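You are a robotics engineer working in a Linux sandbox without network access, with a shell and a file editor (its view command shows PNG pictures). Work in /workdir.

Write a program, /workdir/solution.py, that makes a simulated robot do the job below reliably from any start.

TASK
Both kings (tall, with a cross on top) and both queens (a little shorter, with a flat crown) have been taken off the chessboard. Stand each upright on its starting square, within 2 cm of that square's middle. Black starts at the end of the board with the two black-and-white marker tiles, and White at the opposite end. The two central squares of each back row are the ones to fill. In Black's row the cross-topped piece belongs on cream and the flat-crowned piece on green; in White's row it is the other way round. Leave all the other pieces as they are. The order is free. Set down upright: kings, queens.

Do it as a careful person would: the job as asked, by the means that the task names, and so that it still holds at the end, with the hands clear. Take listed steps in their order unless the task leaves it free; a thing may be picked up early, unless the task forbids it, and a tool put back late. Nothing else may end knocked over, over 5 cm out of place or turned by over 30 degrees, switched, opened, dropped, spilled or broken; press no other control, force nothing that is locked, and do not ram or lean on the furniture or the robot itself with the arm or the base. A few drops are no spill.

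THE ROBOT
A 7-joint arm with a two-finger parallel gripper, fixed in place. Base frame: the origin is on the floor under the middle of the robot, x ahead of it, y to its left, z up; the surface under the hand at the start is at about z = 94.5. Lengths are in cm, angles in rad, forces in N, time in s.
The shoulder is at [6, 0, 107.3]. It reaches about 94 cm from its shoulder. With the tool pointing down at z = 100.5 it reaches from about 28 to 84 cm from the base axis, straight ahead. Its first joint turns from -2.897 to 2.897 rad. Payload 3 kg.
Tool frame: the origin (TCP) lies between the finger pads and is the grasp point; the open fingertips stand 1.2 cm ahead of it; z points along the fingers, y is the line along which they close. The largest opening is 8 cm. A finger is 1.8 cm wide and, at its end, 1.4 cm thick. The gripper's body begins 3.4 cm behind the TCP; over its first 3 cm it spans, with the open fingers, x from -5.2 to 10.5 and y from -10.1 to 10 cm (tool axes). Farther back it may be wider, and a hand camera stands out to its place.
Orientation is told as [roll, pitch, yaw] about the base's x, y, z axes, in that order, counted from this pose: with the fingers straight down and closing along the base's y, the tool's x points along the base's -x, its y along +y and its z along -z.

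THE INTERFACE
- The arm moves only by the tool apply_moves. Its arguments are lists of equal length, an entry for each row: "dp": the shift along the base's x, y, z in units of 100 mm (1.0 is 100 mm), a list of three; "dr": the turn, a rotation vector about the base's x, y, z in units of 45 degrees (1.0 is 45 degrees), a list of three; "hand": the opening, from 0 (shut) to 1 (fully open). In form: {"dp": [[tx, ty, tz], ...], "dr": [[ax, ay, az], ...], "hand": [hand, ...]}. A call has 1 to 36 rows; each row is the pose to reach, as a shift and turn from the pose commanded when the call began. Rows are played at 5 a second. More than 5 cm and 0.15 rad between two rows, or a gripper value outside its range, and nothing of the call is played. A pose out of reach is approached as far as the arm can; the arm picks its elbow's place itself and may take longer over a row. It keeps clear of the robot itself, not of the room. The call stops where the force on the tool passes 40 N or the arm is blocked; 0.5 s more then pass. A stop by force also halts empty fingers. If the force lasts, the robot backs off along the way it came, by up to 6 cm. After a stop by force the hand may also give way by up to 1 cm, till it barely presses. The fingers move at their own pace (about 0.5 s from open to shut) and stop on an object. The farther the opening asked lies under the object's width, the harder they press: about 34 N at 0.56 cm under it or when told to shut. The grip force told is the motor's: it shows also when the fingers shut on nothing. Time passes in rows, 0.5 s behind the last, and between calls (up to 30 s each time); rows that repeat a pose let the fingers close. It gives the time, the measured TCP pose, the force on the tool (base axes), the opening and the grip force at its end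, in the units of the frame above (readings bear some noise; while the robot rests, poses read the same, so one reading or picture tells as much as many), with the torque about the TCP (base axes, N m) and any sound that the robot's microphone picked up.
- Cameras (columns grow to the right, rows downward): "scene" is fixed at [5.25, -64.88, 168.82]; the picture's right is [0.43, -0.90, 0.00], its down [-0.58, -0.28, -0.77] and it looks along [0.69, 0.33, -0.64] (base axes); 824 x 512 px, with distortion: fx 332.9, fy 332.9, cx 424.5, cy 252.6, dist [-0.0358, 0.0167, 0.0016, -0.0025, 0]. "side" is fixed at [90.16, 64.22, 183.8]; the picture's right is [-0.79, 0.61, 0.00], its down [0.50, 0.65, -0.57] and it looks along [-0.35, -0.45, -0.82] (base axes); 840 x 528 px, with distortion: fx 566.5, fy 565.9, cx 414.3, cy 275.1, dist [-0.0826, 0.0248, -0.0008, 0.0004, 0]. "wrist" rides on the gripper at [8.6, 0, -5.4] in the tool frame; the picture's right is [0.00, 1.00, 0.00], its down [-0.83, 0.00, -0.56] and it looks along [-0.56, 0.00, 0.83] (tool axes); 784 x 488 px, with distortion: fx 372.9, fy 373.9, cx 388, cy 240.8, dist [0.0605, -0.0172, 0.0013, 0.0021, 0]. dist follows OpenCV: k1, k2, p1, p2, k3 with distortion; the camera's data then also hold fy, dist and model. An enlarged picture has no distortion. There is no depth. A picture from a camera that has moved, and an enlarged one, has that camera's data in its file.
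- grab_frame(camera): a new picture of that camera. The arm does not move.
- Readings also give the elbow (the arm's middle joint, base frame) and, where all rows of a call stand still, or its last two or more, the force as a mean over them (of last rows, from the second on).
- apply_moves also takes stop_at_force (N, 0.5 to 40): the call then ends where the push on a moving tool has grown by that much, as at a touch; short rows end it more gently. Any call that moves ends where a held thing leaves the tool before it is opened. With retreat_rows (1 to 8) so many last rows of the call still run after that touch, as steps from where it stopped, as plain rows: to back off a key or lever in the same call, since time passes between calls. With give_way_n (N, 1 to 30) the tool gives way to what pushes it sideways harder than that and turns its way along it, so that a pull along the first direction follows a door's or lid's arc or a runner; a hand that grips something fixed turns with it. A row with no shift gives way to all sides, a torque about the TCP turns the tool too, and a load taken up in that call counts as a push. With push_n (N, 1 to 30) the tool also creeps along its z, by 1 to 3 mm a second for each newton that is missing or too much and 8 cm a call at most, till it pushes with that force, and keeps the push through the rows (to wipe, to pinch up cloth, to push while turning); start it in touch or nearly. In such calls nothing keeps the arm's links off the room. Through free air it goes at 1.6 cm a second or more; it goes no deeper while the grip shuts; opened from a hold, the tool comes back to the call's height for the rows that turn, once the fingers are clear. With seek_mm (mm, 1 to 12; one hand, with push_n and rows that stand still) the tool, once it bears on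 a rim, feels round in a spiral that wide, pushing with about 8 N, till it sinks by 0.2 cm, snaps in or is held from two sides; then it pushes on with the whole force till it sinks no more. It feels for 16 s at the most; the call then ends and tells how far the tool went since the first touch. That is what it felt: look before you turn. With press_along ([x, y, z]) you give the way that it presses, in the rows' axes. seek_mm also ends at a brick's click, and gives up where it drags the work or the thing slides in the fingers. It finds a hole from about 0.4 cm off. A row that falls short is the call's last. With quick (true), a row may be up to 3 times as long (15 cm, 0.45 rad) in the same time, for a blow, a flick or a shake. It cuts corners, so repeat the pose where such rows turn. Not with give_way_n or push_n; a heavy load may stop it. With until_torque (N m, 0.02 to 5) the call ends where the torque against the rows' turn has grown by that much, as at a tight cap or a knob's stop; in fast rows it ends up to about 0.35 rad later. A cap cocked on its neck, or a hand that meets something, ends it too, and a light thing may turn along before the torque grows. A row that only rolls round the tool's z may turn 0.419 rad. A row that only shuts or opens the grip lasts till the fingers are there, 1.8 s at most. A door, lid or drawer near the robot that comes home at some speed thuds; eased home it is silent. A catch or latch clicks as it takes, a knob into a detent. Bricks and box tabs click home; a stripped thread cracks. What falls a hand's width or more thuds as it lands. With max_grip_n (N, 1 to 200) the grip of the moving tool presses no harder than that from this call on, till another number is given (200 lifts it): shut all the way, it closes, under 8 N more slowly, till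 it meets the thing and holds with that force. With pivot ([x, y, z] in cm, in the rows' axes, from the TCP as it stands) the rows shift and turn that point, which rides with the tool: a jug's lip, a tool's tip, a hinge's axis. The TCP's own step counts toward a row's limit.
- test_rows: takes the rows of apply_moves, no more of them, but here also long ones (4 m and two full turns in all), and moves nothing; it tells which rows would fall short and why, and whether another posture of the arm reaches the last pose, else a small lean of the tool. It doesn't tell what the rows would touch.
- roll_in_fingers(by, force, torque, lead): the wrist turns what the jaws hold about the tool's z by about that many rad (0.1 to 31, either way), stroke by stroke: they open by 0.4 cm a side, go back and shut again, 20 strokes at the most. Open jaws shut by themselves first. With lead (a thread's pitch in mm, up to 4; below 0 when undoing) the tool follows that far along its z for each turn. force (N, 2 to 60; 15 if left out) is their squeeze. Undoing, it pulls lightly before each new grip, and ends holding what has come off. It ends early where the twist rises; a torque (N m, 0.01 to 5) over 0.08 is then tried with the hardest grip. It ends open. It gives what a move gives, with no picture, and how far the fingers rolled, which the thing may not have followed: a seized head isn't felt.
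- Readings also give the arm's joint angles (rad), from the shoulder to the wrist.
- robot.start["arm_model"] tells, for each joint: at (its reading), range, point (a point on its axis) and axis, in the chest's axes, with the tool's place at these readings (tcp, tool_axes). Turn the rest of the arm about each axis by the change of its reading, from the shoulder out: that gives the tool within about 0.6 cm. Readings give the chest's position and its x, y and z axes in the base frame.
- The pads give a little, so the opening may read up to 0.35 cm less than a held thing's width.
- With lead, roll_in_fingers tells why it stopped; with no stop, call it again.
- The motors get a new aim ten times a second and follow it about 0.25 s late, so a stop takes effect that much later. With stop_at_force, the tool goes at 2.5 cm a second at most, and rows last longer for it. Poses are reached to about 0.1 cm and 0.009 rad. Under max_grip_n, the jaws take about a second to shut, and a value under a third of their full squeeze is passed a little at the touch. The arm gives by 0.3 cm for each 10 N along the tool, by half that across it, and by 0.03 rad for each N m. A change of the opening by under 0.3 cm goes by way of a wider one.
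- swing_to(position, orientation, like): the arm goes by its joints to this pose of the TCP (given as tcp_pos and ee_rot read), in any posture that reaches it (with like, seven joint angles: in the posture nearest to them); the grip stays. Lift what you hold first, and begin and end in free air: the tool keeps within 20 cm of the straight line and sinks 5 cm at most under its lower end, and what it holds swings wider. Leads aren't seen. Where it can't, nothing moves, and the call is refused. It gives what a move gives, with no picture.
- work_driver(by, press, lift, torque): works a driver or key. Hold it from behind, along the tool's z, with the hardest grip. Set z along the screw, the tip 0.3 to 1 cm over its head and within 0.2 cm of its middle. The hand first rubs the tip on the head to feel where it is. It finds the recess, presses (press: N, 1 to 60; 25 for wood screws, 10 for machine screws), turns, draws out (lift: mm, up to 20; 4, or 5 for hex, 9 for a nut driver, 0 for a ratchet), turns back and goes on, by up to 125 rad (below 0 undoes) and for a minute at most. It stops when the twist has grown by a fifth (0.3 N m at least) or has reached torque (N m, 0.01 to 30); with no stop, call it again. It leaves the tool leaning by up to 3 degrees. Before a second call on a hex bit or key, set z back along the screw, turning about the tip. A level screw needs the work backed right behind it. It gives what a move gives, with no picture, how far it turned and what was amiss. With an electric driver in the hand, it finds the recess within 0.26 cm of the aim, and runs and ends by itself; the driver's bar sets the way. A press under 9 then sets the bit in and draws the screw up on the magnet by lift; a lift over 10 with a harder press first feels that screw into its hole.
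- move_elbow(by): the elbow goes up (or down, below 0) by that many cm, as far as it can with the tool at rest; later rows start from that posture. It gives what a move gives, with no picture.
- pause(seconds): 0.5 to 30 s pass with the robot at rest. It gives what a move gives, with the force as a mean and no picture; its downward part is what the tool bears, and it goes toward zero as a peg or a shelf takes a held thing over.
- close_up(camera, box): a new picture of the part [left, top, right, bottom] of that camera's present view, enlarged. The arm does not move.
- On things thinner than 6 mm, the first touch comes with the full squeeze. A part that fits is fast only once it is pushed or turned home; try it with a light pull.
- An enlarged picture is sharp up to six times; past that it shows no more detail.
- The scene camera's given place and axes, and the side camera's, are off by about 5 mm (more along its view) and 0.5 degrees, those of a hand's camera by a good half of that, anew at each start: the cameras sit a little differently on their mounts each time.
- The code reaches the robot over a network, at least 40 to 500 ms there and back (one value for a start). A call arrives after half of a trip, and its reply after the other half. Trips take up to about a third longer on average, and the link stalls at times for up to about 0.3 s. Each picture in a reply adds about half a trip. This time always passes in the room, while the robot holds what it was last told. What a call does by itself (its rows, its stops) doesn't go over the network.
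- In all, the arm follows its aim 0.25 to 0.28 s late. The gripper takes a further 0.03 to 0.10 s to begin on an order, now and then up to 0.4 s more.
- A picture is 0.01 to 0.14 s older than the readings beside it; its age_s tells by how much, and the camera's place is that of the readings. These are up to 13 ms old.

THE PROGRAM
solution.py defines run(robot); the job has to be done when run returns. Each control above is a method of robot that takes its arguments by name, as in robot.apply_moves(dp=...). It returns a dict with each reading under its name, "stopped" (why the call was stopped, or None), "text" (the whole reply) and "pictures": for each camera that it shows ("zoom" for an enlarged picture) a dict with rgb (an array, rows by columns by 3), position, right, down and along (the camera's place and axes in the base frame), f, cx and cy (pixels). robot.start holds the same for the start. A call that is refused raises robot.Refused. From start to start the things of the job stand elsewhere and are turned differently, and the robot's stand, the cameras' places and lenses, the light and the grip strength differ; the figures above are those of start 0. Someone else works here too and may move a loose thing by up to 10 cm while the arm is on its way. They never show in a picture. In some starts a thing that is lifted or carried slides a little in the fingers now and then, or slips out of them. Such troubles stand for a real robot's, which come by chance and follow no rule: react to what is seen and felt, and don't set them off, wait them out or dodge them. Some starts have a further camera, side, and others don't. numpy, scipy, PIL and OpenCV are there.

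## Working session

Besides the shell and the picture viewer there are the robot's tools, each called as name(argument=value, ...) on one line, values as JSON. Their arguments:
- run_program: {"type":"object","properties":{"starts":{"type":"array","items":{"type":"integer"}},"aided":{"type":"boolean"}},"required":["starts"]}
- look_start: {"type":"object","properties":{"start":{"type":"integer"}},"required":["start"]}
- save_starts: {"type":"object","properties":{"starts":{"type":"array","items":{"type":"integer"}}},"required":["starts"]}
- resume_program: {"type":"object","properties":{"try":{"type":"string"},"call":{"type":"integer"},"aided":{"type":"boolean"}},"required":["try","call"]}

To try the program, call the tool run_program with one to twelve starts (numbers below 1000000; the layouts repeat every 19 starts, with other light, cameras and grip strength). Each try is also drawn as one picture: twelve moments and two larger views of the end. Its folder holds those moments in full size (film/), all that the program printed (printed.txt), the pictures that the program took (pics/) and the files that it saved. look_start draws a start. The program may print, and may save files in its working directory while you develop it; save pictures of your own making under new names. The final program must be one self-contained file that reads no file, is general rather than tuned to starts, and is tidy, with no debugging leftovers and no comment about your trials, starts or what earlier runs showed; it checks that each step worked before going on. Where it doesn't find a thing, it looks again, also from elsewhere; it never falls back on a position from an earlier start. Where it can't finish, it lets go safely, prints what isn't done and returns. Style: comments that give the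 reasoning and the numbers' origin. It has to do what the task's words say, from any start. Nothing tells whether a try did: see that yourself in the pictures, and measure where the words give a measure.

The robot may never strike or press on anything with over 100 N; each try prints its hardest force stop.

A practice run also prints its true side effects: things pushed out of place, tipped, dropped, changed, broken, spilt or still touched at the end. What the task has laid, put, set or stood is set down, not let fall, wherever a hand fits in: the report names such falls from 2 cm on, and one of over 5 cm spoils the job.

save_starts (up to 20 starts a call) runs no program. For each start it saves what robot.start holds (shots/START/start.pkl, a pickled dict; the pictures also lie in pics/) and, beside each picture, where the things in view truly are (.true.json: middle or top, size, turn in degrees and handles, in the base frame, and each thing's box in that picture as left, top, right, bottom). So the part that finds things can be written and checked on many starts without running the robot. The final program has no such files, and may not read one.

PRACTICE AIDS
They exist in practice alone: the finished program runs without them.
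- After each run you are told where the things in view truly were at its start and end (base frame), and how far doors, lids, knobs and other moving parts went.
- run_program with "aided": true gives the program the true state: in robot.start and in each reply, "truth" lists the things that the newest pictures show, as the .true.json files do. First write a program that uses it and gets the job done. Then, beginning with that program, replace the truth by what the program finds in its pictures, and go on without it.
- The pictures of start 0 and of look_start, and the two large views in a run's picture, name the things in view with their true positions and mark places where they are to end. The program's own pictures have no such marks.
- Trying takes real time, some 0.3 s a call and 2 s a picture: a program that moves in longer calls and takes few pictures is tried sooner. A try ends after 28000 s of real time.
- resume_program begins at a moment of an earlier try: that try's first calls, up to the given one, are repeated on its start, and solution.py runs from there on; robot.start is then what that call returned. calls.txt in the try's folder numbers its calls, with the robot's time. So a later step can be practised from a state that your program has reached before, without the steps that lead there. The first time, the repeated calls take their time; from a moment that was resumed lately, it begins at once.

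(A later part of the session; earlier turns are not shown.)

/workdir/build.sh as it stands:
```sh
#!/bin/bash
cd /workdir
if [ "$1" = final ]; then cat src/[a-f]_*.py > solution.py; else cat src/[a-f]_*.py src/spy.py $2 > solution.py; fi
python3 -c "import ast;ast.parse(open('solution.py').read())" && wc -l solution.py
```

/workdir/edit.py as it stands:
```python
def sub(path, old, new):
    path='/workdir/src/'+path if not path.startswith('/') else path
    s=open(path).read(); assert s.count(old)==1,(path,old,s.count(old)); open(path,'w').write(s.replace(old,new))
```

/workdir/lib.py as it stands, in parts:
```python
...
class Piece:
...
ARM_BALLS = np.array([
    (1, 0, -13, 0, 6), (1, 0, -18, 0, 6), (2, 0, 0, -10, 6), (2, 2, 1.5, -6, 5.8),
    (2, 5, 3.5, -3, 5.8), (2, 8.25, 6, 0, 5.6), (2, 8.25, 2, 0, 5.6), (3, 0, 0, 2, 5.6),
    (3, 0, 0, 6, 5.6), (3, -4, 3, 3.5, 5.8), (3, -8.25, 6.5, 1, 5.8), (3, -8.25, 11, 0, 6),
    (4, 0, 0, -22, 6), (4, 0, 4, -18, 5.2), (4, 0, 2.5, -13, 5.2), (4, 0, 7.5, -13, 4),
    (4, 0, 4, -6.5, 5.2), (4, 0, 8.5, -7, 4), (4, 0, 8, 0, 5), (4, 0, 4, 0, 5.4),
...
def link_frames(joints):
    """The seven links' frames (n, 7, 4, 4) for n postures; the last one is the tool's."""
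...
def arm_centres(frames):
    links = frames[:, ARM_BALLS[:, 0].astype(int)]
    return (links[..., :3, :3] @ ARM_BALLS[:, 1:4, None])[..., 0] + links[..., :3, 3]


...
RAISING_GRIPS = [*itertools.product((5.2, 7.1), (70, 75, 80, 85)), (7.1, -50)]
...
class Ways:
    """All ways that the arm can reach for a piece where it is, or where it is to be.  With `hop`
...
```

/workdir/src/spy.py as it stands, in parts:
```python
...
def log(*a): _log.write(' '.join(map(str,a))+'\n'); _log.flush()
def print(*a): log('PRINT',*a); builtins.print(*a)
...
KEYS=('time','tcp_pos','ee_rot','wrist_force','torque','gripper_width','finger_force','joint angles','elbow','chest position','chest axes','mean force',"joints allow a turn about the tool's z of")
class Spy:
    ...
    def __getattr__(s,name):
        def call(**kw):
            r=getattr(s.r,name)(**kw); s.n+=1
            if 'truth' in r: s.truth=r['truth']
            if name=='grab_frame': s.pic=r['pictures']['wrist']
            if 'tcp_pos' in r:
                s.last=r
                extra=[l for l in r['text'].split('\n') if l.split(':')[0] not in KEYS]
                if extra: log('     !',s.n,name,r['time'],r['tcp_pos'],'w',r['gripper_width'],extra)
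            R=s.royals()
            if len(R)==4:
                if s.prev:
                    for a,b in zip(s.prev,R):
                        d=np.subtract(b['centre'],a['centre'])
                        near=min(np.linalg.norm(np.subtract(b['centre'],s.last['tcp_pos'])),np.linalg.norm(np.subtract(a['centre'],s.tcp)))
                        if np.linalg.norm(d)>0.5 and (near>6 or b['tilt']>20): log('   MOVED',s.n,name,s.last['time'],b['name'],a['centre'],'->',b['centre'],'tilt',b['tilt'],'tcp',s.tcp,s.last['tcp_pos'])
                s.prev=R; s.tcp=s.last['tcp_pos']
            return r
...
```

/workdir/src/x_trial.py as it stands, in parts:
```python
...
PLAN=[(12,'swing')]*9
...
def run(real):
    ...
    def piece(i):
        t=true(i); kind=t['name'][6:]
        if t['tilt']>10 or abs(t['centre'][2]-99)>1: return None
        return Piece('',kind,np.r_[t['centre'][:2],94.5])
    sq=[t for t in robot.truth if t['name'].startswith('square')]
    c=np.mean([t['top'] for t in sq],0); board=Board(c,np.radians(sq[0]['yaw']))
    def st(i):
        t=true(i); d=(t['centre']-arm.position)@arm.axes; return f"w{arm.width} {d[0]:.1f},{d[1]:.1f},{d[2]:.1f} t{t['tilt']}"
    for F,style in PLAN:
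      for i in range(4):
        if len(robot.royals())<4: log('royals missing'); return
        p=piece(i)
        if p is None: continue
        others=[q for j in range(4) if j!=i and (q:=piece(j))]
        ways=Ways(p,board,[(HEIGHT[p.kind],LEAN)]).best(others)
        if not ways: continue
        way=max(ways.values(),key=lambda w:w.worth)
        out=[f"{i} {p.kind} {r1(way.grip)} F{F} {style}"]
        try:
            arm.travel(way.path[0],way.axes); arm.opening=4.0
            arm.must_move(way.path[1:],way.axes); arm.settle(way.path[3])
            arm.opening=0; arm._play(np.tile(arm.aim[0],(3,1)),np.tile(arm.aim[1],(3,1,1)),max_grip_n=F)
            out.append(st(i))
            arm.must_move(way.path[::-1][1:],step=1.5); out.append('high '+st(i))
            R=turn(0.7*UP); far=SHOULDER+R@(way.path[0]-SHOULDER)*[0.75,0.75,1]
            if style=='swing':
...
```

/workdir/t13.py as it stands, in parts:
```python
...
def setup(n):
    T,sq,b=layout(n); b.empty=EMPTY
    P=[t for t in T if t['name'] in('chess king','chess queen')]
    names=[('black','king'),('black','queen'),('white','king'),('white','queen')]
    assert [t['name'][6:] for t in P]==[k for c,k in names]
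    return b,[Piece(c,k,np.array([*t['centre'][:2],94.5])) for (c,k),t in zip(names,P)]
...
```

```bash
cd /workdir && python3 - <<'EOF'
from edit import sub
sub('spy.py',"if l.split(':')[0] not in KEYS]","if l.split(':')[0] not in KEYS and not l.startswith(('hardest press','stops so far')) and 'changed by as much' not in l]")
EOF
cat > lg.sh <<'EOF'
#!/bin/bash
grep -v "force on the tool changed" $1/log.txt | grep -v "examine.*->$" | grep -vE "^     ! .*\['hardest press[^']*'(, 'stops so far: [0-9]+')?\]$" | grep -vE "MOVED.*tilt (9[0-9]|[4-8][0-9]) tcp.*12[0-9]\.[0-9]+\]$" | cut -c1-${2:-190}
EOF
chmod +x lg.sh; ./lg.sh runs/026_start34 | awk '/#218/{p=1} /#747/{p=0} p' ; grep -m1 "forearm leant" runs/026_start34/log.txt; grep -c examine runs/026_start34/log.txt
```

```text
  taken w 1.42 [true queen d=[0.2, -0.2, 0.1] tilt 93] #218 t=510.1
   MOVED 219 apply_moves 514.1 chess queen [55.8, -4.4, 95.8] -> [53.8, -1.5, 116.9] tilt 93 tcp [54.44, -2.41, 96.25] [52.42, 0.48, 117.24]
  release at [0.1, -0.0, 2.6] w 1.46 F [0.7, -0.4, 0.1] [true queen d=[0.6, -0.3, 0.2] tilt 3]
   MOVED 228 apply_moves 533.2 chess queen [72.6, 13.9, 101.8] -> [65.1, 13.8, 95.9] tilt 94 tcp [72.0, 14.23, 104.1] [72.0, 14.22, 104.11]
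  put [true king d=[0.7, 4.8, -3.3] tilt 95] #229 t=536.2
  confirm s70 x3 LOST white king [72.6, 13.9, 94.5]  s=0.62 [true king d=[0.7, 4.8, -3.6] tilt 95]
  examine s78 [69.3, 14.2, 96.1] lying 0.77 -> white king [69.4, 14.2, 96.1] lying [-1.0, -0.1, -0.1] s=0.58 [true queen d=[0.5, 0.1, 0.2] tilt 94]
PLAN white king 65.0 -> [76.1, 16.3, 94.5] 72.0 [5.2, 70.0] [1.0, 0.8] 3.3s #253 t=589.3
  taken w 0.99 [true queen d=[0.4, 0.1, 0.2] tilt 94] #258 t=606.7
   MOVED 259 apply_moves 610.5 chess queen [65.1, 13.8, 95.9] -> [61.8, 13.4, 114.9] tilt 93 tcp [64.36, 13.71, 96.35] [61.03, 13.35, 115.39]
   MOVED 260 swing_to 612.3 chess queen [61.8, 13.4, 114.9] -> [62.4, 11.8, 118.7] tilt 81 tcp [61.03, 13.35, 115.39] [61.72, 11.65, 119.25]
   MOVED 266 apply_moves 627.8 chess king [73.3, 18.7, 95.7] -> [71.3, 17.8, 95.7] tilt 95 tcp [75.54, 16.54, 102.55] [75.53, 16.61, 100.19]
  release at [0.0, -0.1, -0.0] w 0.98 F [0.6, -0.4, -0.4] [true queen d=[0.5, -0.2, 1.7] tilt 1]
  put [true queen d=[-0.2, 0.1, -0.2] tilt 0] #269 t=636.1
  confirm s82 x3 LOST white king [76.1, 16.3, 94.5]  s=0.58 [true queen d=[-0.2, 0.1, -0.5] tilt 0]
  examine s90 [72.2, 13.0, 96.1] lying 0.77 -> white king [72.1, 13.1, 96.1] lying [-0.2, 1.0, -0.1] s=0.86 [true king d=[-0.0, -0.0, 0.0] tilt 95]
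PLAN white king 67.4 -> [76.5, 14.5, 94.5] 72.0 [7.1, -50.0] [0.2, 0.2] 2.6s #289 t=686.3
  taken w 1.71 [true king d=[0.0, -0.1, 0.0] tilt 95] #294 t=701.3
   MOVED 295 apply_moves 705.5 chess king [71.2, 17.8, 95.7] -> [70.4, 23.5, 116.6] tilt 95 tcp [70.84, 20.06, 96.17] [69.93, 25.78, 117.15]
   MOVED 296 swing_to 707.7 chess king [70.4, 23.5, 116.6] -> [71.5, 27.7, 111.6] tilt 44 tcp [69.93, 25.78, 117.15] [71.16, 28.7, 113.72]
   MOVED 302 swing_to 723.5 chess king [71.0, 11.7, 114.8] -> [71.1, 27.4, 111.7] tilt 46 tcp [70.48, 11.45, 117.03] [70.86, 28.41, 113.76]
   MOVED 303 swing_to 725.6 chess king [71.1, 27.4, 111.7] -> [70.3, 23.4, 116.7] tilt 98 tcp [70.86, 28.41, 113.76] [69.96, 25.65, 117.16]
   MOVED 306 apply_moves 735.8 chess king [70.3, 23.3, 116.7] -> [71.1, 17.7, 98.5] tilt 98 tcp [69.89, 25.57, 117.14] [70.74, 19.96, 98.97]
   MOVED 307 apply_moves 739.0 chess king [71.1, 17.7, 98.5] -> [71.3, 17.8, 96.4] tilt 98 tcp [70.74, 19.96, 98.97] [70.89, 20.08, 96.87]
   MOVED 308 apply_moves 741.6 chess king [71.3, 17.8, 96.4] -> [71.2, 17.8, 95.8] tilt 98 tcp [70.89, 20.08, 96.87] [70.85, 20.06, 96.28]
  release at [0.0, 0.1, 0.1] w 1.69 F [-0.6, 0.0, 0.2] [true king d=[0.4, -2.3, 2.0] tilt 98]
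  put [true queen d=[4.0, 3.6, -1.8] tilt 0] #310 t=747.2
  confirm s95 x1 white king [72.1, 13.1, 96.1] lying [-0.2, 1.0, -0.1] s=0.83 [true king d=[-0.1, 0.0, 0.0] tilt 95]
PLAN white king 67.4 -> [76.5, 14.6, 94.5] 72.0 [7.1, 85.0] [0.7, 0.1] 3.3s #312 t=750.0
  taken w 1.75 [true king d=[-0.1, 0.1, 0.0] tilt 95] #317 t=766.8
   MOVED 318 apply_moves 770.8 chess king [71.2, 17.9, 95.7] -> [70.9, 19.0, 116.7] tilt 95 tcp [70.88, 20.01, 96.19] [70.56, 21.21, 117.21]
   MOVED 319 swing_to 773.1 chess king [70.9, 19.0, 116.7] -> [70.4, 12.8, 122.3] tilt 110 tcp [70.56, 21.21, 117.21] [68.37, 13.8, 122.13]
  release at [0.0, -0.1, 2.5] w 1.72 F [0.0, 0.5, 0.3] [true king d=[0.6, -0.4, 0.3] tilt 1]
   MOVED 326 apply_moves 789.4 chess king [76.6, 14.5, 101.8] -> [77.5, 8.4, 95.7] tilt 95 tcp [75.98, 14.87, 103.98] [76.03, 14.83, 104.18]
  put [true queen d=[-0.0, 2.6, -0.2] tilt 0] #327 t=792.4
  confirm s98 x3 LOST white king [76.5, 14.6, 94.5]  s=0.83 [true queen d=[-0.0, 2.6, -0.5] tilt 0]
  examine s107 [77.1, 13.1, 96.1] lying 0.75 -> white king [76.9, 13.2, 96.1] lying [0.1, -1.0, -0.1] s=0.78 [true king d=[-0.1, 0.0, 0.0] tilt 95]
PLAN white king 72.2 -> [76.0, 16.8, 94.5] 72.0 [5.2, 70.0] [1.0, 0.8] 3.4s #353 t=848.5
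  taken w 1.07 [true king d=[-0.0, 0.1, 0.0] tilt 95] #358 t=864.8
   MOVED 359 apply_moves 868.6 chess king [77.6, 8.4, 95.7] -> [78.0, 5.1, 114.7] tilt 95 tcp [77.65, 8.02, 96.24] [78.04, 4.72, 115.26]
   MOVED 360 swing_to 871.1 chess king [78.0, 5.1, 114.7] -> [77.0, 2.9, 114.7] tilt 37 tcp [78.04, 4.72, 115.26] [76.86, 3.14, 115.27]
  release at [-0.0, -0.0, 0.9] w 1.07 F [0.1, -0.5, -0.1] [true king d=[0.5, -0.2, 2.2] tilt 1]
  put [true king d=[-0.9, -0.2, 0.5] tilt 8] #367 t=890.5
  confirm s111 x3 LOST white king [76.0, 16.8, 94.5]  s=0.78 [true king d=[-0.9, -0.2, 0.2] tilt 8]
survey #414 t=993.0
survey #484 t=1143.6
PLAN none #535 t=1248.0
  confirm s187 x1 black queen [59.9, -49.6, 98.1]  s=0.66 [true queen d=[-0.0, -0.0, 0.0] tilt 0]
  confirm s188 x1 black king [57.2, -47.1, 98.1]  s=0.76 [true king d=[-0.1, -0.1, -0.0] tilt 0]
  confirm s189 x3 LOST white queen [79.2, -28.9, 98.1]  s=0.86 [true queen d=[-19.3, -20.7, 0.0] tilt 0]
  examine s198 [78.7, 17.4, 94.5]  0.51 -> white queen [78.9, 17.2, 94.5]  s=0.52 [true queen d=[-0.1, -0.0, 0.0] tilt 0]
survey #601 t=1376.6
survey #672 t=1526.5
     ! 137 apply_moves 316.3 [71.42, 17.43, 101.42] w 0.99 ['the forearm leant on something, up to 47 N', 'hardest press of base, trunk or arm so far: 46 N', 'stops so far: 1', 'stopped in row 12: the arm was blocked (forearm on something outside); the commanded pose is now the measured one']
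96
```

View /workdir/runs/026_start34/film.png

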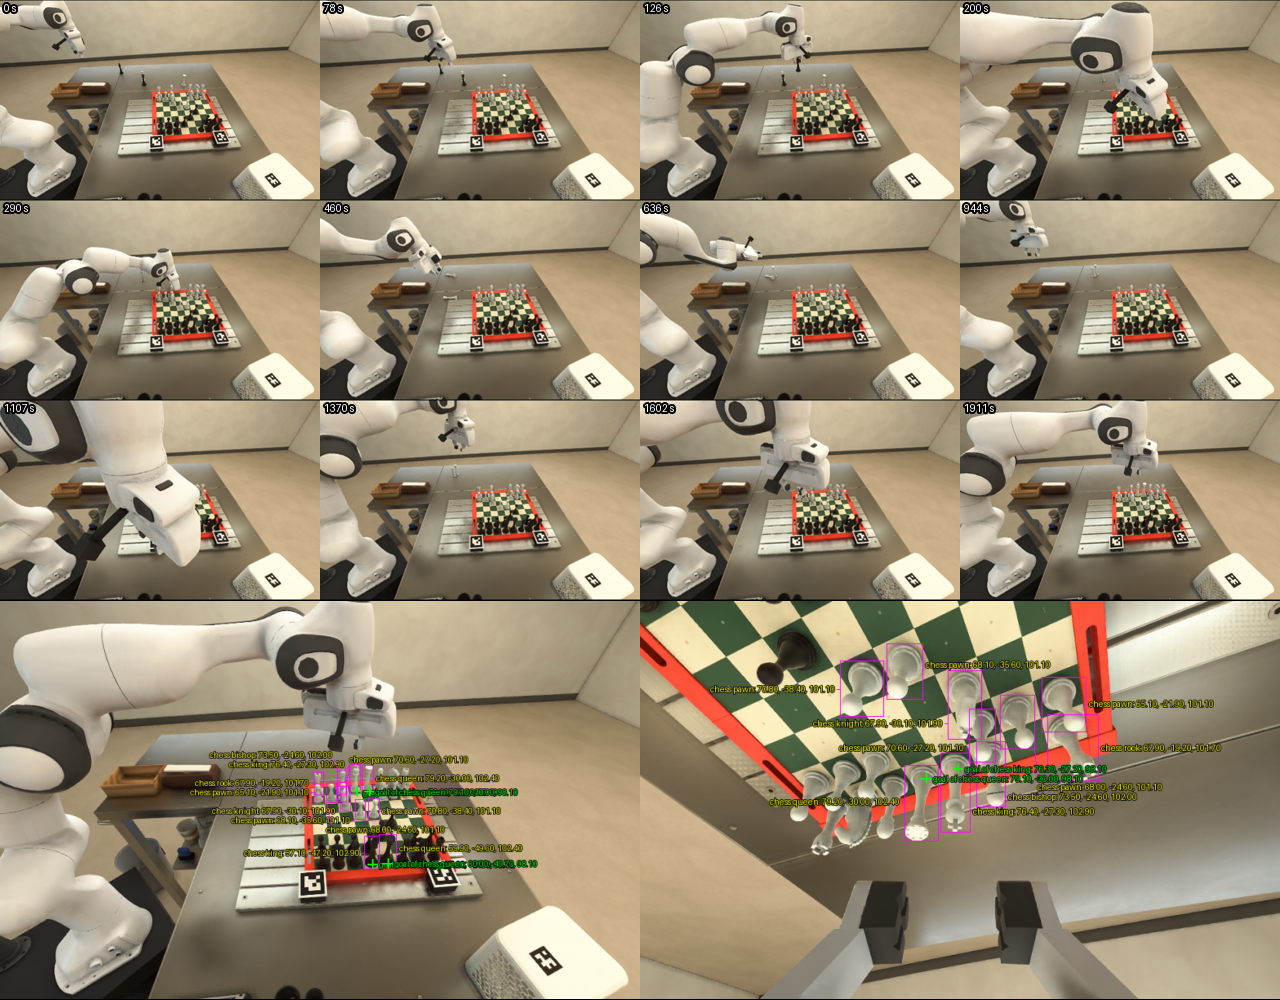

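```bash
cd /workdir && grep -E "^     ! (22[2-8]|32[0-6]|30[01]|19[2-3]) " runs/026_start34/log.txt | sed "s/'hardest press[^']*', 'stops so far: 1'//" | cut -c1-250; sed -n '226,229p' runs/026_start34/calls.txt | cut -c1-400
cat > t15.py <<'EOF'
from t13 import *
b,pieces=setup(15)
for spot in ([72.6,13.9],[60,10],[50,5],[45,0]):
  p=Piece('white','king',np.array([*spot,94.5]))
  w=Ways(p,b,RAISING_GRIPS)
  J=w.joints.reshape(-1,4,7)[:,3]
  C=arm_centres(link_frames(J)); low=(C[...,2]-ARM_BALLS[:,4]-94.5)[:,11:].min(1)
  print(spot)
  for g in sorted(set(map(tuple,w.grips))):
    m=(w.grips==g).all(1)&(w.fixed_room>0)
    if m.any(): print('  ',g,m.sum(),'low',low[m].round(0),'room',w.fixed_room[m].max().round(1))
EOF
python3 t15.py
```

```text
     ! 193 apply_moves 446.9 [55.35, -3.81, 97.24] w 3.99 [, "stopped in row 8: the force on the tool changed by as much as was asked; the commanded pose now lies on the row's line, as far along as the tool got"]
     ! 222 swing_to 520.6 [65.94, 17.55, 117.25] w 1.42 []
     ! 224 apply_moves 522.2 [65.3, 17.7, 116.97] w 1.42 []
     ! 225 apply_moves 523.2 [65.35, 17.8, 117.11] w 1.42 []
     ! 226 apply_moves 530.1 [71.96, 14.18, 104.34] w 1.42 []
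     ! 227 apply_moves 531.6 [72.0, 14.23, 104.1] w 1.46 [, "stopped in row 4: the force on the tool changed by as much as was asked; the commanded pose now lies on the row's line, as far along as the tool got"]
     ! 228 apply_moves 533.2 [72.0, 14.22, 104.11] w 4.04 []
     ! 300 apply_moves 718.4 [75.84, 14.19, 104.57] w 1.7 [, "stopped in row 11: the force on the tool changed by as much as was asked; the commanded pose now lies on the row's line, as far along as the tool got"]
     ! 301 apply_moves 721.4 [70.48, 11.45, 117.03] w 1.7 []
     ! 320 swing_to 775.4 [69.15, 12.39, 123.76] w 1.72 []
     ! 321 swing_to 777.7 [70.07, 19.31, 117.22] w 1.72 []
     ! 323 apply_moves 779.3 [69.53, 19.63, 117.03] w 1.72 []
     ! 324 apply_moves 786.2 [75.9, 14.79, 104.17] w 1.72 []
     ! 325 apply_moves 787.8 [75.98, 14.87, 103.98] w 1.72 [, "stopped in row 4: the force on the tool changed by as much as was asked; the commanded pose now lies on the row's line, as far along as the tool got"]
     ! 326 apply_moves 789.4 [76.03, 14.83, 104.18] w 4.0 []
226 530.1 s apply_moves
227 531.6 s apply_moves
228 533.2 s apply_moves
229 536.2 s apply_moves
[72.6, 13.9]
   (np.float64(5.2), np.float64(70.0)) 6 low [5. 5. 5. 5. 5. 5.] room 1.5
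   (np.float64(5.2), np.float64(75.0)) 6 low [4. 4. 4. 4. 4. 4.] room 1.1
   (np.float64(5.2), np.float64(80.0)) 6 low [3. 3. 3. 3. 3. 3.] room 0.7
   (np.float64(5.2), np.float64(85.0)) 6 low [2. 2. 2. 2. 2. 2.] room 0.3
   (np.float64(7.1), np.float64(-50.0)) 10 low [ 8. 11. 11. 11. 11. 11. 11. 11. 11. 11.] room 1.3
   (np.float64(7.1), np.float64(70.0)) 6 low [7. 7. 7. 7. 7. 7.] room 3.4
   (np.float64(7.1), np.float64(75.0)) 6 low [6. 6. 6. 6. 6. 6.] room 3.0
   (np.float64(7.1), np.float64(80.0)) 6 low [5. 5. 5. 5. 5. 5.] room 2.6
   (np.float64(7.1), np.float64(85.0)) 6 low [3. 3. 3. 3. 3. 3.] room 2.2
[60, 10]
   (np.float64(5.2), np.float64(70.0)) 6 low [5. 5. 5. 5. 5. 5.] room 1.5
   (np.float64(5.2), np.float64(75.0)) 6 low [4. 4. 4. 4. 4. 4.] room 1.1
   (np.float64(5.2), np.float64(80.0)) 6 low [3. 3. 3. 3. 3. 3.] room 0.7
   (np.float64(5.2), np.float64(85.0)) 6 low [2. 2. 2. 2. 2. 2.] room 0.3
   (np.float64(7.1), np.float64(-50.0)) 10 low [ 8. 11. 11. 11. 11. 11. 11. 11. 11. 11.] room 1.3
   (np.float64(7.1), np.float64(70.0)) 6 low [7. 7. 7. 7. 7. 7.] room 3.4
   (np.float64(7.1), np.float64(75.0)) 6 low [6. 6. 6. 6. 6. 6.] room 3.0
   (np.float64(7.1), np.float64(80.0)) 6 low [5. 5. 5. 5. 5. 5.] room 2.6
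   (np.float64(7.1), np.float64(85.0)) 6 low [3. 3. 3. 3. 3. 3.] room 2.2
[50, 5]
   (np.float64(5.2), np.float64(70.0)) 3 low [5. 5. 5.] room 1.5
   (np.float64(5.2), np.float64(75.0)) 3 low [4. 4. 4.] room 1.1
   (np.float64(5.2), np.float64(80.0)) 3 low [3. 3. 3.] room 0.7
   (np.float64(5.2), np.float64(85.0)) 3 low [2. 2. 2.] room 0.3
   (np.float64(7.1), np.float64(-50.0)) 12 low [11. 11. 11. 11. 11. 11. 11. 11. 11. 11. 11. 11.] room 1.3
   (np.float64(7.1), np.float64(70.0)) 4 low [7. 7. 7. 7.] room 3.4
   (np.float64(7.1), np.float64(75.0)) 3 low [6. 6. 6.] room 3.0
   (np.float64(7.1), np.float64(80.0)) 3 low [5. 5. 5.] room 2.6
   (np.float64(7.1), np.float64(85.0)) 3 low [3. 3. 3.] room 2.2
[45, 0]
   (np.float64(7.1), np.float64(-50.0)) 10 low [11. 11. 11. 11. 11. 11. 11. 11. 11. 11.] room 1.3
```

```bash
cd /workdir && ls -d runs/*start{34,7,9,10,4,15}; for d in runs/0{0,1,2}*_start34; do [ $d = runs/026_start34 ] && continue; echo == $d; [ -f $d/log.txt ] && ./lg.sh $d 150 | grep -E "PLAN|release|taken|PRINT|TRIAL|left the" | head -30; done
```

```text
runs/008_start7
runs/009_start10
runs/009_start15
runs/009_start4
runs/009_start9
runs/011_start10
runs/011_start4
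runs/011_start7
runs/011_start9
runs/012_start7
runs/013_start34
runs/017_start34
runs/026_start34
== runs/00*_start34
== runs/013_start34
PLAN black king 71.3 -> [57.2, -47.0, 98.1] 69.5 [6.7, 0.0] [1.6, 0.6] 3.8s #48 t=101.5
  taken w 1.52 [true king d=[-0.1, -0.1, 0.0] tilt 0] #54 t=119.8
  release at [-0.0, 0.0, 0.0] w 1.52 F [0.2, 0.2, 0.4] [true king d=[0.0, -0.2, 0.7] tilt 0]
PLAN black queen 66.9 -> [60.0, -49.7, 98.1] 73.4 [7.2, 0.0] [1.5, 1.4] 1.3s #71 t=154.4
  taken w 1.61 [true queen d=[-0.1, 0.0, -0.0] tilt 0] #77 t=168.6
  release at [0.1, -0.0, -0.2] w 1.42 F [-0.1, 0.6, 0.2] [true queen d=[-0.1, 0.1, -0.1] tilt 0]
PLAN white queen 88.7 -> [79.1, -30.0, 98.1] 79.0 [7.2, 30.0] [1.1, 0.7] 1.0s #92 t=196.4
  taken w 1.75 [true queen d=[0.1, -0.3, 0.1] tilt 3] #99 t=214.5
  release at [-0.0, 0.1, -0.3] w 1.53 F [-0.2, 0.1, -0.1] [true queen d=[0.0, -0.2, -0.1] tilt 3]
PLAN white king 70.7 -> [76.3, -27.2, 98.1] 75.4 [6.7, 10.0] [1.5, 1.3] 0.8s #109 t=236.9
  taken w 1.59 [true king d=[-0.0, -0.1, 0.1] tilt 1] #116 t=252.9
  release at [0.0, 0.0, -0.0] w 1.59 F [-0.1, -0.3, -0.2] [true king d=[0.1, -0.1, 0.7] tilt 1]
PLAN none #124 t=273.4
== runs/017_start34
TRIAL 0 king [6.7, 0.0] F6 t=1.3 | shut ff3.9 w1.68 [0.0, -0.0, 1.8] t1 | high w1.68 [-0.0, -0.1, 1.8] t1 | far w1.68 [0.1, -0.0, 1.8] t1 | back w1.69
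TRIAL 1 queen [7.2, 0.0] F6 t=31.6 | shut ff8.4 w1.71 [-0.1, 0.0, 2.9] t0 | high w1.71 [-0.0, 0.0, 2.9] t0 | far w1.71 [-0.0, 0.0, 2.9] t1 | back w1.6
TRIAL 2 king [6.7, 0.0] F6 t=61.6 | shut ff6.0 w1.68 [-0.0, 0.0, 1.8] t0 | high w1.68 [-0.1, -0.1, 1.9] t0 | far w1.68 [-0.1, -0.1, 1.9] t0 | back w1.
     ! 43 apply_moves 119.8 [91.96, -21.16, 101.2] w 1.56 ['stopped in row 19: the held thing left the tool; the commanded pose is now the measured on
TRIAL 3 queen [7.2, 35.0] F6 t=91.1 | shut ff8.3 w1.82 [-1.7, -0.0, 2.3] t0 | high w1.82 [-1.6, -0.0, 2.4] t2 | far w1.82 [-1.6, 0.0, 2.4] t2 | back w
TRIAL 0 king [6.7, 0.0] F6 t=124.2 | shut ff8.7 w1.69 [-0.1, -0.0, 1.8] t1 | high w1.69 [-0.0, 0.0, 1.8] t1 | far w1.69 [-0.2, -0.2, 1.9] t4 | back w1
TRIAL 1 queen [7.2, 0.0] F6 t=158.5 | shut ff9.0 w1.7 [-0.0, -0.0, 2.9] t0 | high w1.7 [-0.1, -0.0, 2.9] t0 | far w1.69 [-0.1, -0.0, 2.8] t1 | back w1
TRIAL 2 king [6.7, 0.0] F6 t=189.5 | shut ff6.4 w1.67 [0.1, -0.1, 1.8] t1 | high w1.67 [0.1, -0.0, 1.9] t1 | far w1.67 [0.1, -0.0, 1.9] t1 | back w1.6
TRIAL 3 queen [7.2, 35.0] F6 t=218.9 | shut ff4.6 w1.92 [-1.7, -0.1, 2.5] t1 | high w1.89 [-1.7, 0.0, 2.4] t1 | far w1.92 [-1.7, -0.1, 2.4] t1 | back 
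TRIAL 0 king [6.7, 0.0] F6 t=252.6 | shut ff8.2 w1.67 [0.0, -0.0, 1.8] t0 | high w1.67 [-0.0, 0.0, 1.9] t0 | far w1.67 [0.0, 0.0, 2.2] t0 | back w1.67
TRIAL 1 queen [7.2, 0.0] F6 t=285.6 | shut ff8.2 w1.73 [-0.0, -0.0, 3.0] t0 | high w1.73 [-0.0, 0.0, 3.0] t0 | far w1.73 [0.0, 0.0, 3.0] t0 | back w1.
TRIAL 2 king [6.7, 0.0] F6 t=317.6 | shut ff6.8 w1.67 [-0.0, 0.0, 1.7] t1 | high w1.64 [0.1, -0.0, 1.8] t0 | far w1.69 [0.1, -0.0, 2.2] t1 | back w1.6
TRIAL 3 queen [7.2, 35.0] F6 t=348.4 | shut ff8.8 w1.8 [-1.7, 0.0, 2.3] t0 | high w1.8 [-1.7, -0.0, 2.4] t0 | far w1.8 [-1.6, 0.0, 2.4] t1 | back w1.8
TRIAL 0 king [6.7, 0.0] F6 t=382.6 | shut ff5.8 w1.66 [0.1, -0.0, 1.8] t1 | high w1.66 [0.1, -0.0, 1.9] t1 | far w1.66 [0.1, -0.0, 1.9] t1 | back w1.6
TRIAL 1 queen [7.2, 0.0] F6 t=417.8 | shut ff8.3 w1.73 [-0.1, 0.0, 2.9] t0 | high w1.73 [-0.1, -0.0, 2.9] t0 | far w1.73 [-0.0, 0.0, 2.9] t0 | back w1
TRIAL 2 king [6.7, 0.0] F6 t=448.9 | shut ff8.7 w1.67 [-0.1, -0.1, 1.8] t1 | high w1.67 [-0.1, -0.1, 1.9] t1 | far w1.67 [-0.1, 0.0, 1.8] t1 | back w1
TRIAL 3 queen [7.2, 35.0] F6 t=480.7 | shut ff8.2 w1.84 [-1.7, -0.0, 2.4] t0 | high w1.84 [-1.7, -0.0, 2.4] t0 | far w1.73 [-1.7, 0.1, 2.3] t1 | back 
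```

```bash
cd /workdir && sed -i "s/^PLAN=.*/PLAN=[(38,'swing'),(12,'swing'),(12,'swing'),(38,'swing')]*2/; s/LEAN=0/LEAN=20/" src/x_trial.py && python3 - <<'EOF'
from edit import sub
sub('x_trial.py',"        out=[f\"{i} {p.kind}","        import sys; globals()['GRIP_FORCE']=F\n        out=[f\"{i} {p.kind}")
sub('x_trial.py',"    for F,style in PLAN:\n      for i in range(4):\n","    for n,(F0,style) in enumerate(PLAN):\n      for i in range(4):\n        F=F0 if i%2==0 else 50-F0\n")
EOF
./build.sh dev src/x_trial.py
```

```text
1501 solution.py
```

run_program(starts=[34,7,9,10], aided=true)

```text
start 34: the program ran to its end; ended at 434 s after 153 calls; force stops 0; side effects: white king tipped; black queen tipped; black king tipped; picture: runs/027_start34/film.png
truly, at the start (base frame, cm): chess king middle [71.4, 28.6, 99.3], turned -76.0 degrees; square e8 top [57.2, -47.0, 98.1], turned 136.0 degrees; chess queen middle [72.9, 1.3, 98.8], turned -42.0 degrees; square d8 top [60.0, -49.7, 98.1], turned 136.0 degrees; chess king middle [76.2, 6.2, 99.3], turned -1.0 degrees; square e1 top [76.3, -27.2, 98.1], turned 136.0 degrees; chess queen middle [91.9, -21.2, 98.8], turned 135.0 degrees; square d1 top [79.1, -30.0, 98.1], turned 136.0 degrees; clock lever middle [45.3, 21.3, 100.5], turned to -3.5 degrees (shut -4.0, open 4.0); clock reset key middle [48.0, 25.5, 97.9], slid to -0.0 (shut 0.0, open 0.2); clock start key middle [49.6, 24.0, 97.9], slid to -0.0 (shut 0.0, open 0.2); chess clock middle [46.3, 22.3, 97.1], turned 135.0 degrees; wooden tray middle [32.0, 33.8, 97.0], turned 135.0 degrees
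truly, at the end (base frame, cm): chess king middle [64.8, 31.1, 95.7], turned -117.0 degrees; square e8 top [57.2, -47.0, 98.1], turned 136.0 degrees; chess queen middle [65.2, -0.2, 95.9], turned -82.0 degrees; square d8 top [60.0, -49.7, 98.1], turned 136.0 degrees; chess king middle [76.2, 7.5, 95.7], turned 64.0 degrees; square e1 top [76.3, -27.2, 98.1], turned 136.0 degrees; chess queen middle [91.9, -21.2, 98.8], turned 135.0 degrees; square d1 top [79.1, -30.0, 98.1], turned 136.0 degrees; chess rook middle [67.9, -19.2, 101.7], turned 65.0 degrees; clock lever middle [45.3, 21.3, 100.5], turned to -3.5 degrees (shut -4.0, open 4.0); chess pawn middle [65.1, -21.9, 101.1], turned 0.0 degrees; chess bishop middle [73.5, -24.6, 102.0], turned -144.0 degrees; chess clock middle [46.3, 22.3, 97.1], turned 135.0 degrees; chess pawn middle [68.0, -24.6, 101.1], turned -135.0 degrees; chess pawn middle [70.6, -27.2, 101.1], turned -34.0 degrees; chess knight middle [67.9, -30.1, 101.9], turned -165.0 degrees
truly, parts that move: clock lever turns from -4 (shut) to 4 (open) degrees: -3.5 at the start, -3.5 to -3.5 on the way, -3.5 at the end; clock reset key slides from 0 (shut) to 2 (open) mm: -0 at the start, -0 to -0 on the way, -0 at the end; clock start key slides from 0 (shut) to 2 (open) mm: -0 at the start, -0 to -0 on the way, -0 at the end

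start 7: the program ran to its end; ended at 78 s after 31 calls; force stops 0; side effects: black queen tipped; picture: runs/027_start7/film.png
truly, at the start (base frame, cm): chess king middle [97.0, -2.3, 99.3], turned -60.0 degrees; square e8 top [54.5, 52.8, 98.1], turned 1.0 degrees; chess queen middle [74.0, 10.0, 98.8], turned 0.0 degrees; square d8 top [50.6, 52.7, 98.1], turned 1.0 degrees; chess king middle [41.4, 1.8, 99.3], turned -99.0 degrees; square e1 top [55.0, 25.3, 98.1], turned 1.0 degrees; chess queen middle [28.0, 12.3, 98.8], turned -106.0 degrees; square d1 top [51.1, 25.2, 98.1], turned 1.0 degrees; chess rook middle [39.3, 25.0, 101.7], turned -118.0 degrees; chess knight middle [43.0, 25.2, 101.9], turned 150.0 degrees; chess pawn middle [39.2, 29.1, 101.1], turned -74.0 degrees; chess pawn middle [43.3, 29.0, 101.1], turned -176.0 degrees; chess bishop middle [47.3, 25.2, 102.0], turned -179.0 degrees; chess pawn middle [47.1, 29.1, 101.1], turned -2.0 degrees; chess pawn middle [51.0, 37.1, 101.1], turned -26.0 degrees; chess pawn middle [46.9, 41.0, 101.1], turned -27.0 degrees
truly, at the end (base frame, cm): chess king middle [97.0, -2.3, 99.3], turned -60.0 degrees; square e8 top [54.5, 52.8, 98.1], turned 1.0 degrees; chess queen middle [1.8, 17.6, 5.9], turned 102.0 degrees; square d8 top [50.6, 52.7, 98.1], turned 1.0 degrees; chess king middle [41.4, 1.8, 99.3], turned -99.0 degrees; square e1 top [55.0, 25.3, 98.1], turned 1.0 degrees; chess queen middle [28.0, 12.3, 98.8], turned -106.0 degrees; square d1 top [51.1, 25.2, 98.1], turned 1.0 degrees; chess rook middle [66.6, 25.5, 101.7], turned -70.0 degrees; chess bishop middle [58.9, 25.4, 102.0], turned 81.0 degrees; chess pawn middle [66.7, 29.4, 101.1], turned -135.0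 degrees; chess pawn middle [62.7, 29.3, 101.1], turned 90.0 degrees; chess pawn middle [59.0, 29.3, 101.1], turned -169.0 degrees; chess knight middle [58.9, 33.3, 101.9], turned 60.0 degrees; chess bishop middle [47.3, 25.2, 102.0], turned -179.0 degrees; chess pawn middle [47.1, 29.1, 101.1], turned -2.0 degrees

start 9: the program ran to its end; ended at 448 s after 175 calls; force stops 0; side effects: white queen tipped; white king tipped; black queen tipped; picture: runs/027_start9/film.png
truly, at the start (base frame, cm): chess king middle [91.1, -9.4, 99.3], turned -177.0 degrees; square e8 top [52.8, 42.8, 98.1], turned 1.0 degrees; chess queen middle [52.4, -6.7, 98.8], turned 157.0 degrees; square d8 top [48.9, 42.7, 98.1], turned 1.0 degrees; chess king middle [55.7, 2.8, 99.3], turned 95.0 degrees; square e1 top [53.3, 15.3, 98.1], turned 1.0 degrees; chess queen middle [59.2, -2.8, 98.8], turned -66.0 degrees; square d1 top [49.4, 15.2, 98.1], turned 1.0 degrees; chess knight middle [57.2, 23.3, 101.9], turned 60.0 degrees; chess pawn middle [49.3, 27.1, 101.1], turned -26.0 degrees; chess pawn middle [53.2, 27.0, 101.1], turned 58.0 degrees; chess bishop middle [45.6, 15.2, 102.0], turned -179.0 degrees; chess pawn middle [45.4, 19.1, 101.1], turned -2.0 degrees; chess knight middle [41.3, 15.2, 101.9], turned 150.0 degrees; chess bishop middle [57.2, 15.4, 102.0], turned 81.0 degrees; chess pawn middle [57.3, 19.3, 101.1], turned -169.0 degrees
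truly, at the end (base frame, cm): chess king middle [91.1, -9.4, 99.3], turned -177.0 degrees; square e8 top [52.8, 42.8, 98.1], turned 1.0 degrees; chess queen middle [36.9, -8.0, 95.9], turned 84.0 degrees; square d8 top [48.9, 42.7, 98.1], turned 1.0 degrees; chess king middle [33.7, 13.2, 95.7], turned 56.0 degrees; square e1 top [53.3, 15.3, 98.1], turned 1.0 degrees; chess queen middle [38.1, -1.8, 95.9], turned 43.0 degrees; square d1 top [49.4, 15.2, 98.1], turned 1.0 degrees; chess bishop middle [57.2, 15.4, 102.0], turned 81.0 degrees; chess rook middle [64.9, 15.5, 101.7], turned -70.0 degrees; chess pawn middle [57.3, 19.3, 101.1], turned -169.0 degrees; chess pawn middle [61.0, 19.3, 101.1], turned 90.0 degrees; chess bishop middle [44.1, 16.7, 102.0], turned 174.0 degrees; chess pawn middle [65.0, 19.4, 101.1], turned -135.0 degrees; chess knight middle [40.7, 15.8, 101.9], turned 141.0 degrees; chess knight middle [57.2, 23.3, 101.9], turned 60.0 degrees

start 10: the program ran to its end; ended at 642 s after 213 calls; force stops 0; side effects: white queen tipped; black queen tipped; black king tipped; picture: runs/027_start10/film.png
truly, at the start (base frame, cm): chess king middle [75.0, -7.1, 99.3], turned 36.0 degrees; square e8 top [53.6, 42.8, 98.1], turned 1.0 degrees; chess queen middle [79.0, -0.3, 98.8], turned 91.0 degrees; square d8 top [49.7, 42.7, 98.1], turned 1.0 degrees; chess king middle [62.0, -7.0, 99.3], turned -176.0 degrees; square e1 top [54.1, 15.3, 98.1], turned 1.0 degrees; chess queen middle [48.2, -5.8, 98.8], turned -150.0 degrees; square d1 top [50.2, 15.2, 98.1], turned 1.0 degrees; chess bishop middle [46.4, 15.2, 102.0], turned -179.0 degrees; chess knight middle [42.1, 15.2, 101.9], turned 150.0 degrees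; chess bishop middle [58.0, 15.4, 102.0], turned 81.0 degrees; chess rook middle [38.4, 15.0, 101.7], turned -118.0 degrees; chess rook middle [65.7, 15.5, 101.7], turned -70.0 degrees; chess pawn middle [46.2, 19.1, 101.1], turned -2.0 degrees; chess pawn middle [58.1, 19.3, 101.1], turned -169.0 degrees; chess pawn middle [42.4, 19.0, 101.1], turned -176.0 degrees
truly, at the end (base frame, cm): chess king middle [63.3, -10.1, 95.7], turned 129.0 degrees; square e8 top [53.6, 42.8, 98.1], turned 1.0 degrees; chess queen middle [71.3, 39.7, 98.6], turned 156.0 degrees; square d8 top [49.7, 42.7, 98.1], turned 1.0 degrees; chess king middle [61.6, -8.0, 99.3], turned 149.0 degrees; square e1 top [54.1, 15.3, 98.1], turned 1.0 degrees; chess queen middle [26.6, -1.8, 95.9], turned -172.0 degrees; square d1 top [50.2, 15.2, 98.1], turned 1.0 degrees; chess bishop middle [58.0, 15.4, 102.0], turned 81.0 degrees; chess rook middle [65.7, 15.5, 101.7], turned -70.0 degrees; chess bishop middle [46.4, 15.2, 102.0], turned -179.0 degrees; chess pawn middle [61.8, 19.3, 101.1], turned 90.0 degrees; chess pawn middle [58.1, 19.3, 101.1], turned -169.0 degrees; chess pawn middle [65.5, 19.2, 101.1], turned -135.0 degrees; chess knight middle [42.1, 15.2, 101.9], turned 150.0 degrees; chess knight middle [58.0, 23.3, 101.9], turned 60.0 degrees
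truly, parts that move: top drawer slides from 0 (shut) to 300 (open) mm: 0 at the start, 0 to 0 on the way, 0 at the end; clock start key slides from 0 (shut) to 2 (open) mm: -0 at the start, -0 to -0 on the way, -0 at the end; clock lever turns from -4 (shut) to 4 (open) degrees: -3.5 at the start, -3.5 to -3.5 on the way, -3.5 at the end
```

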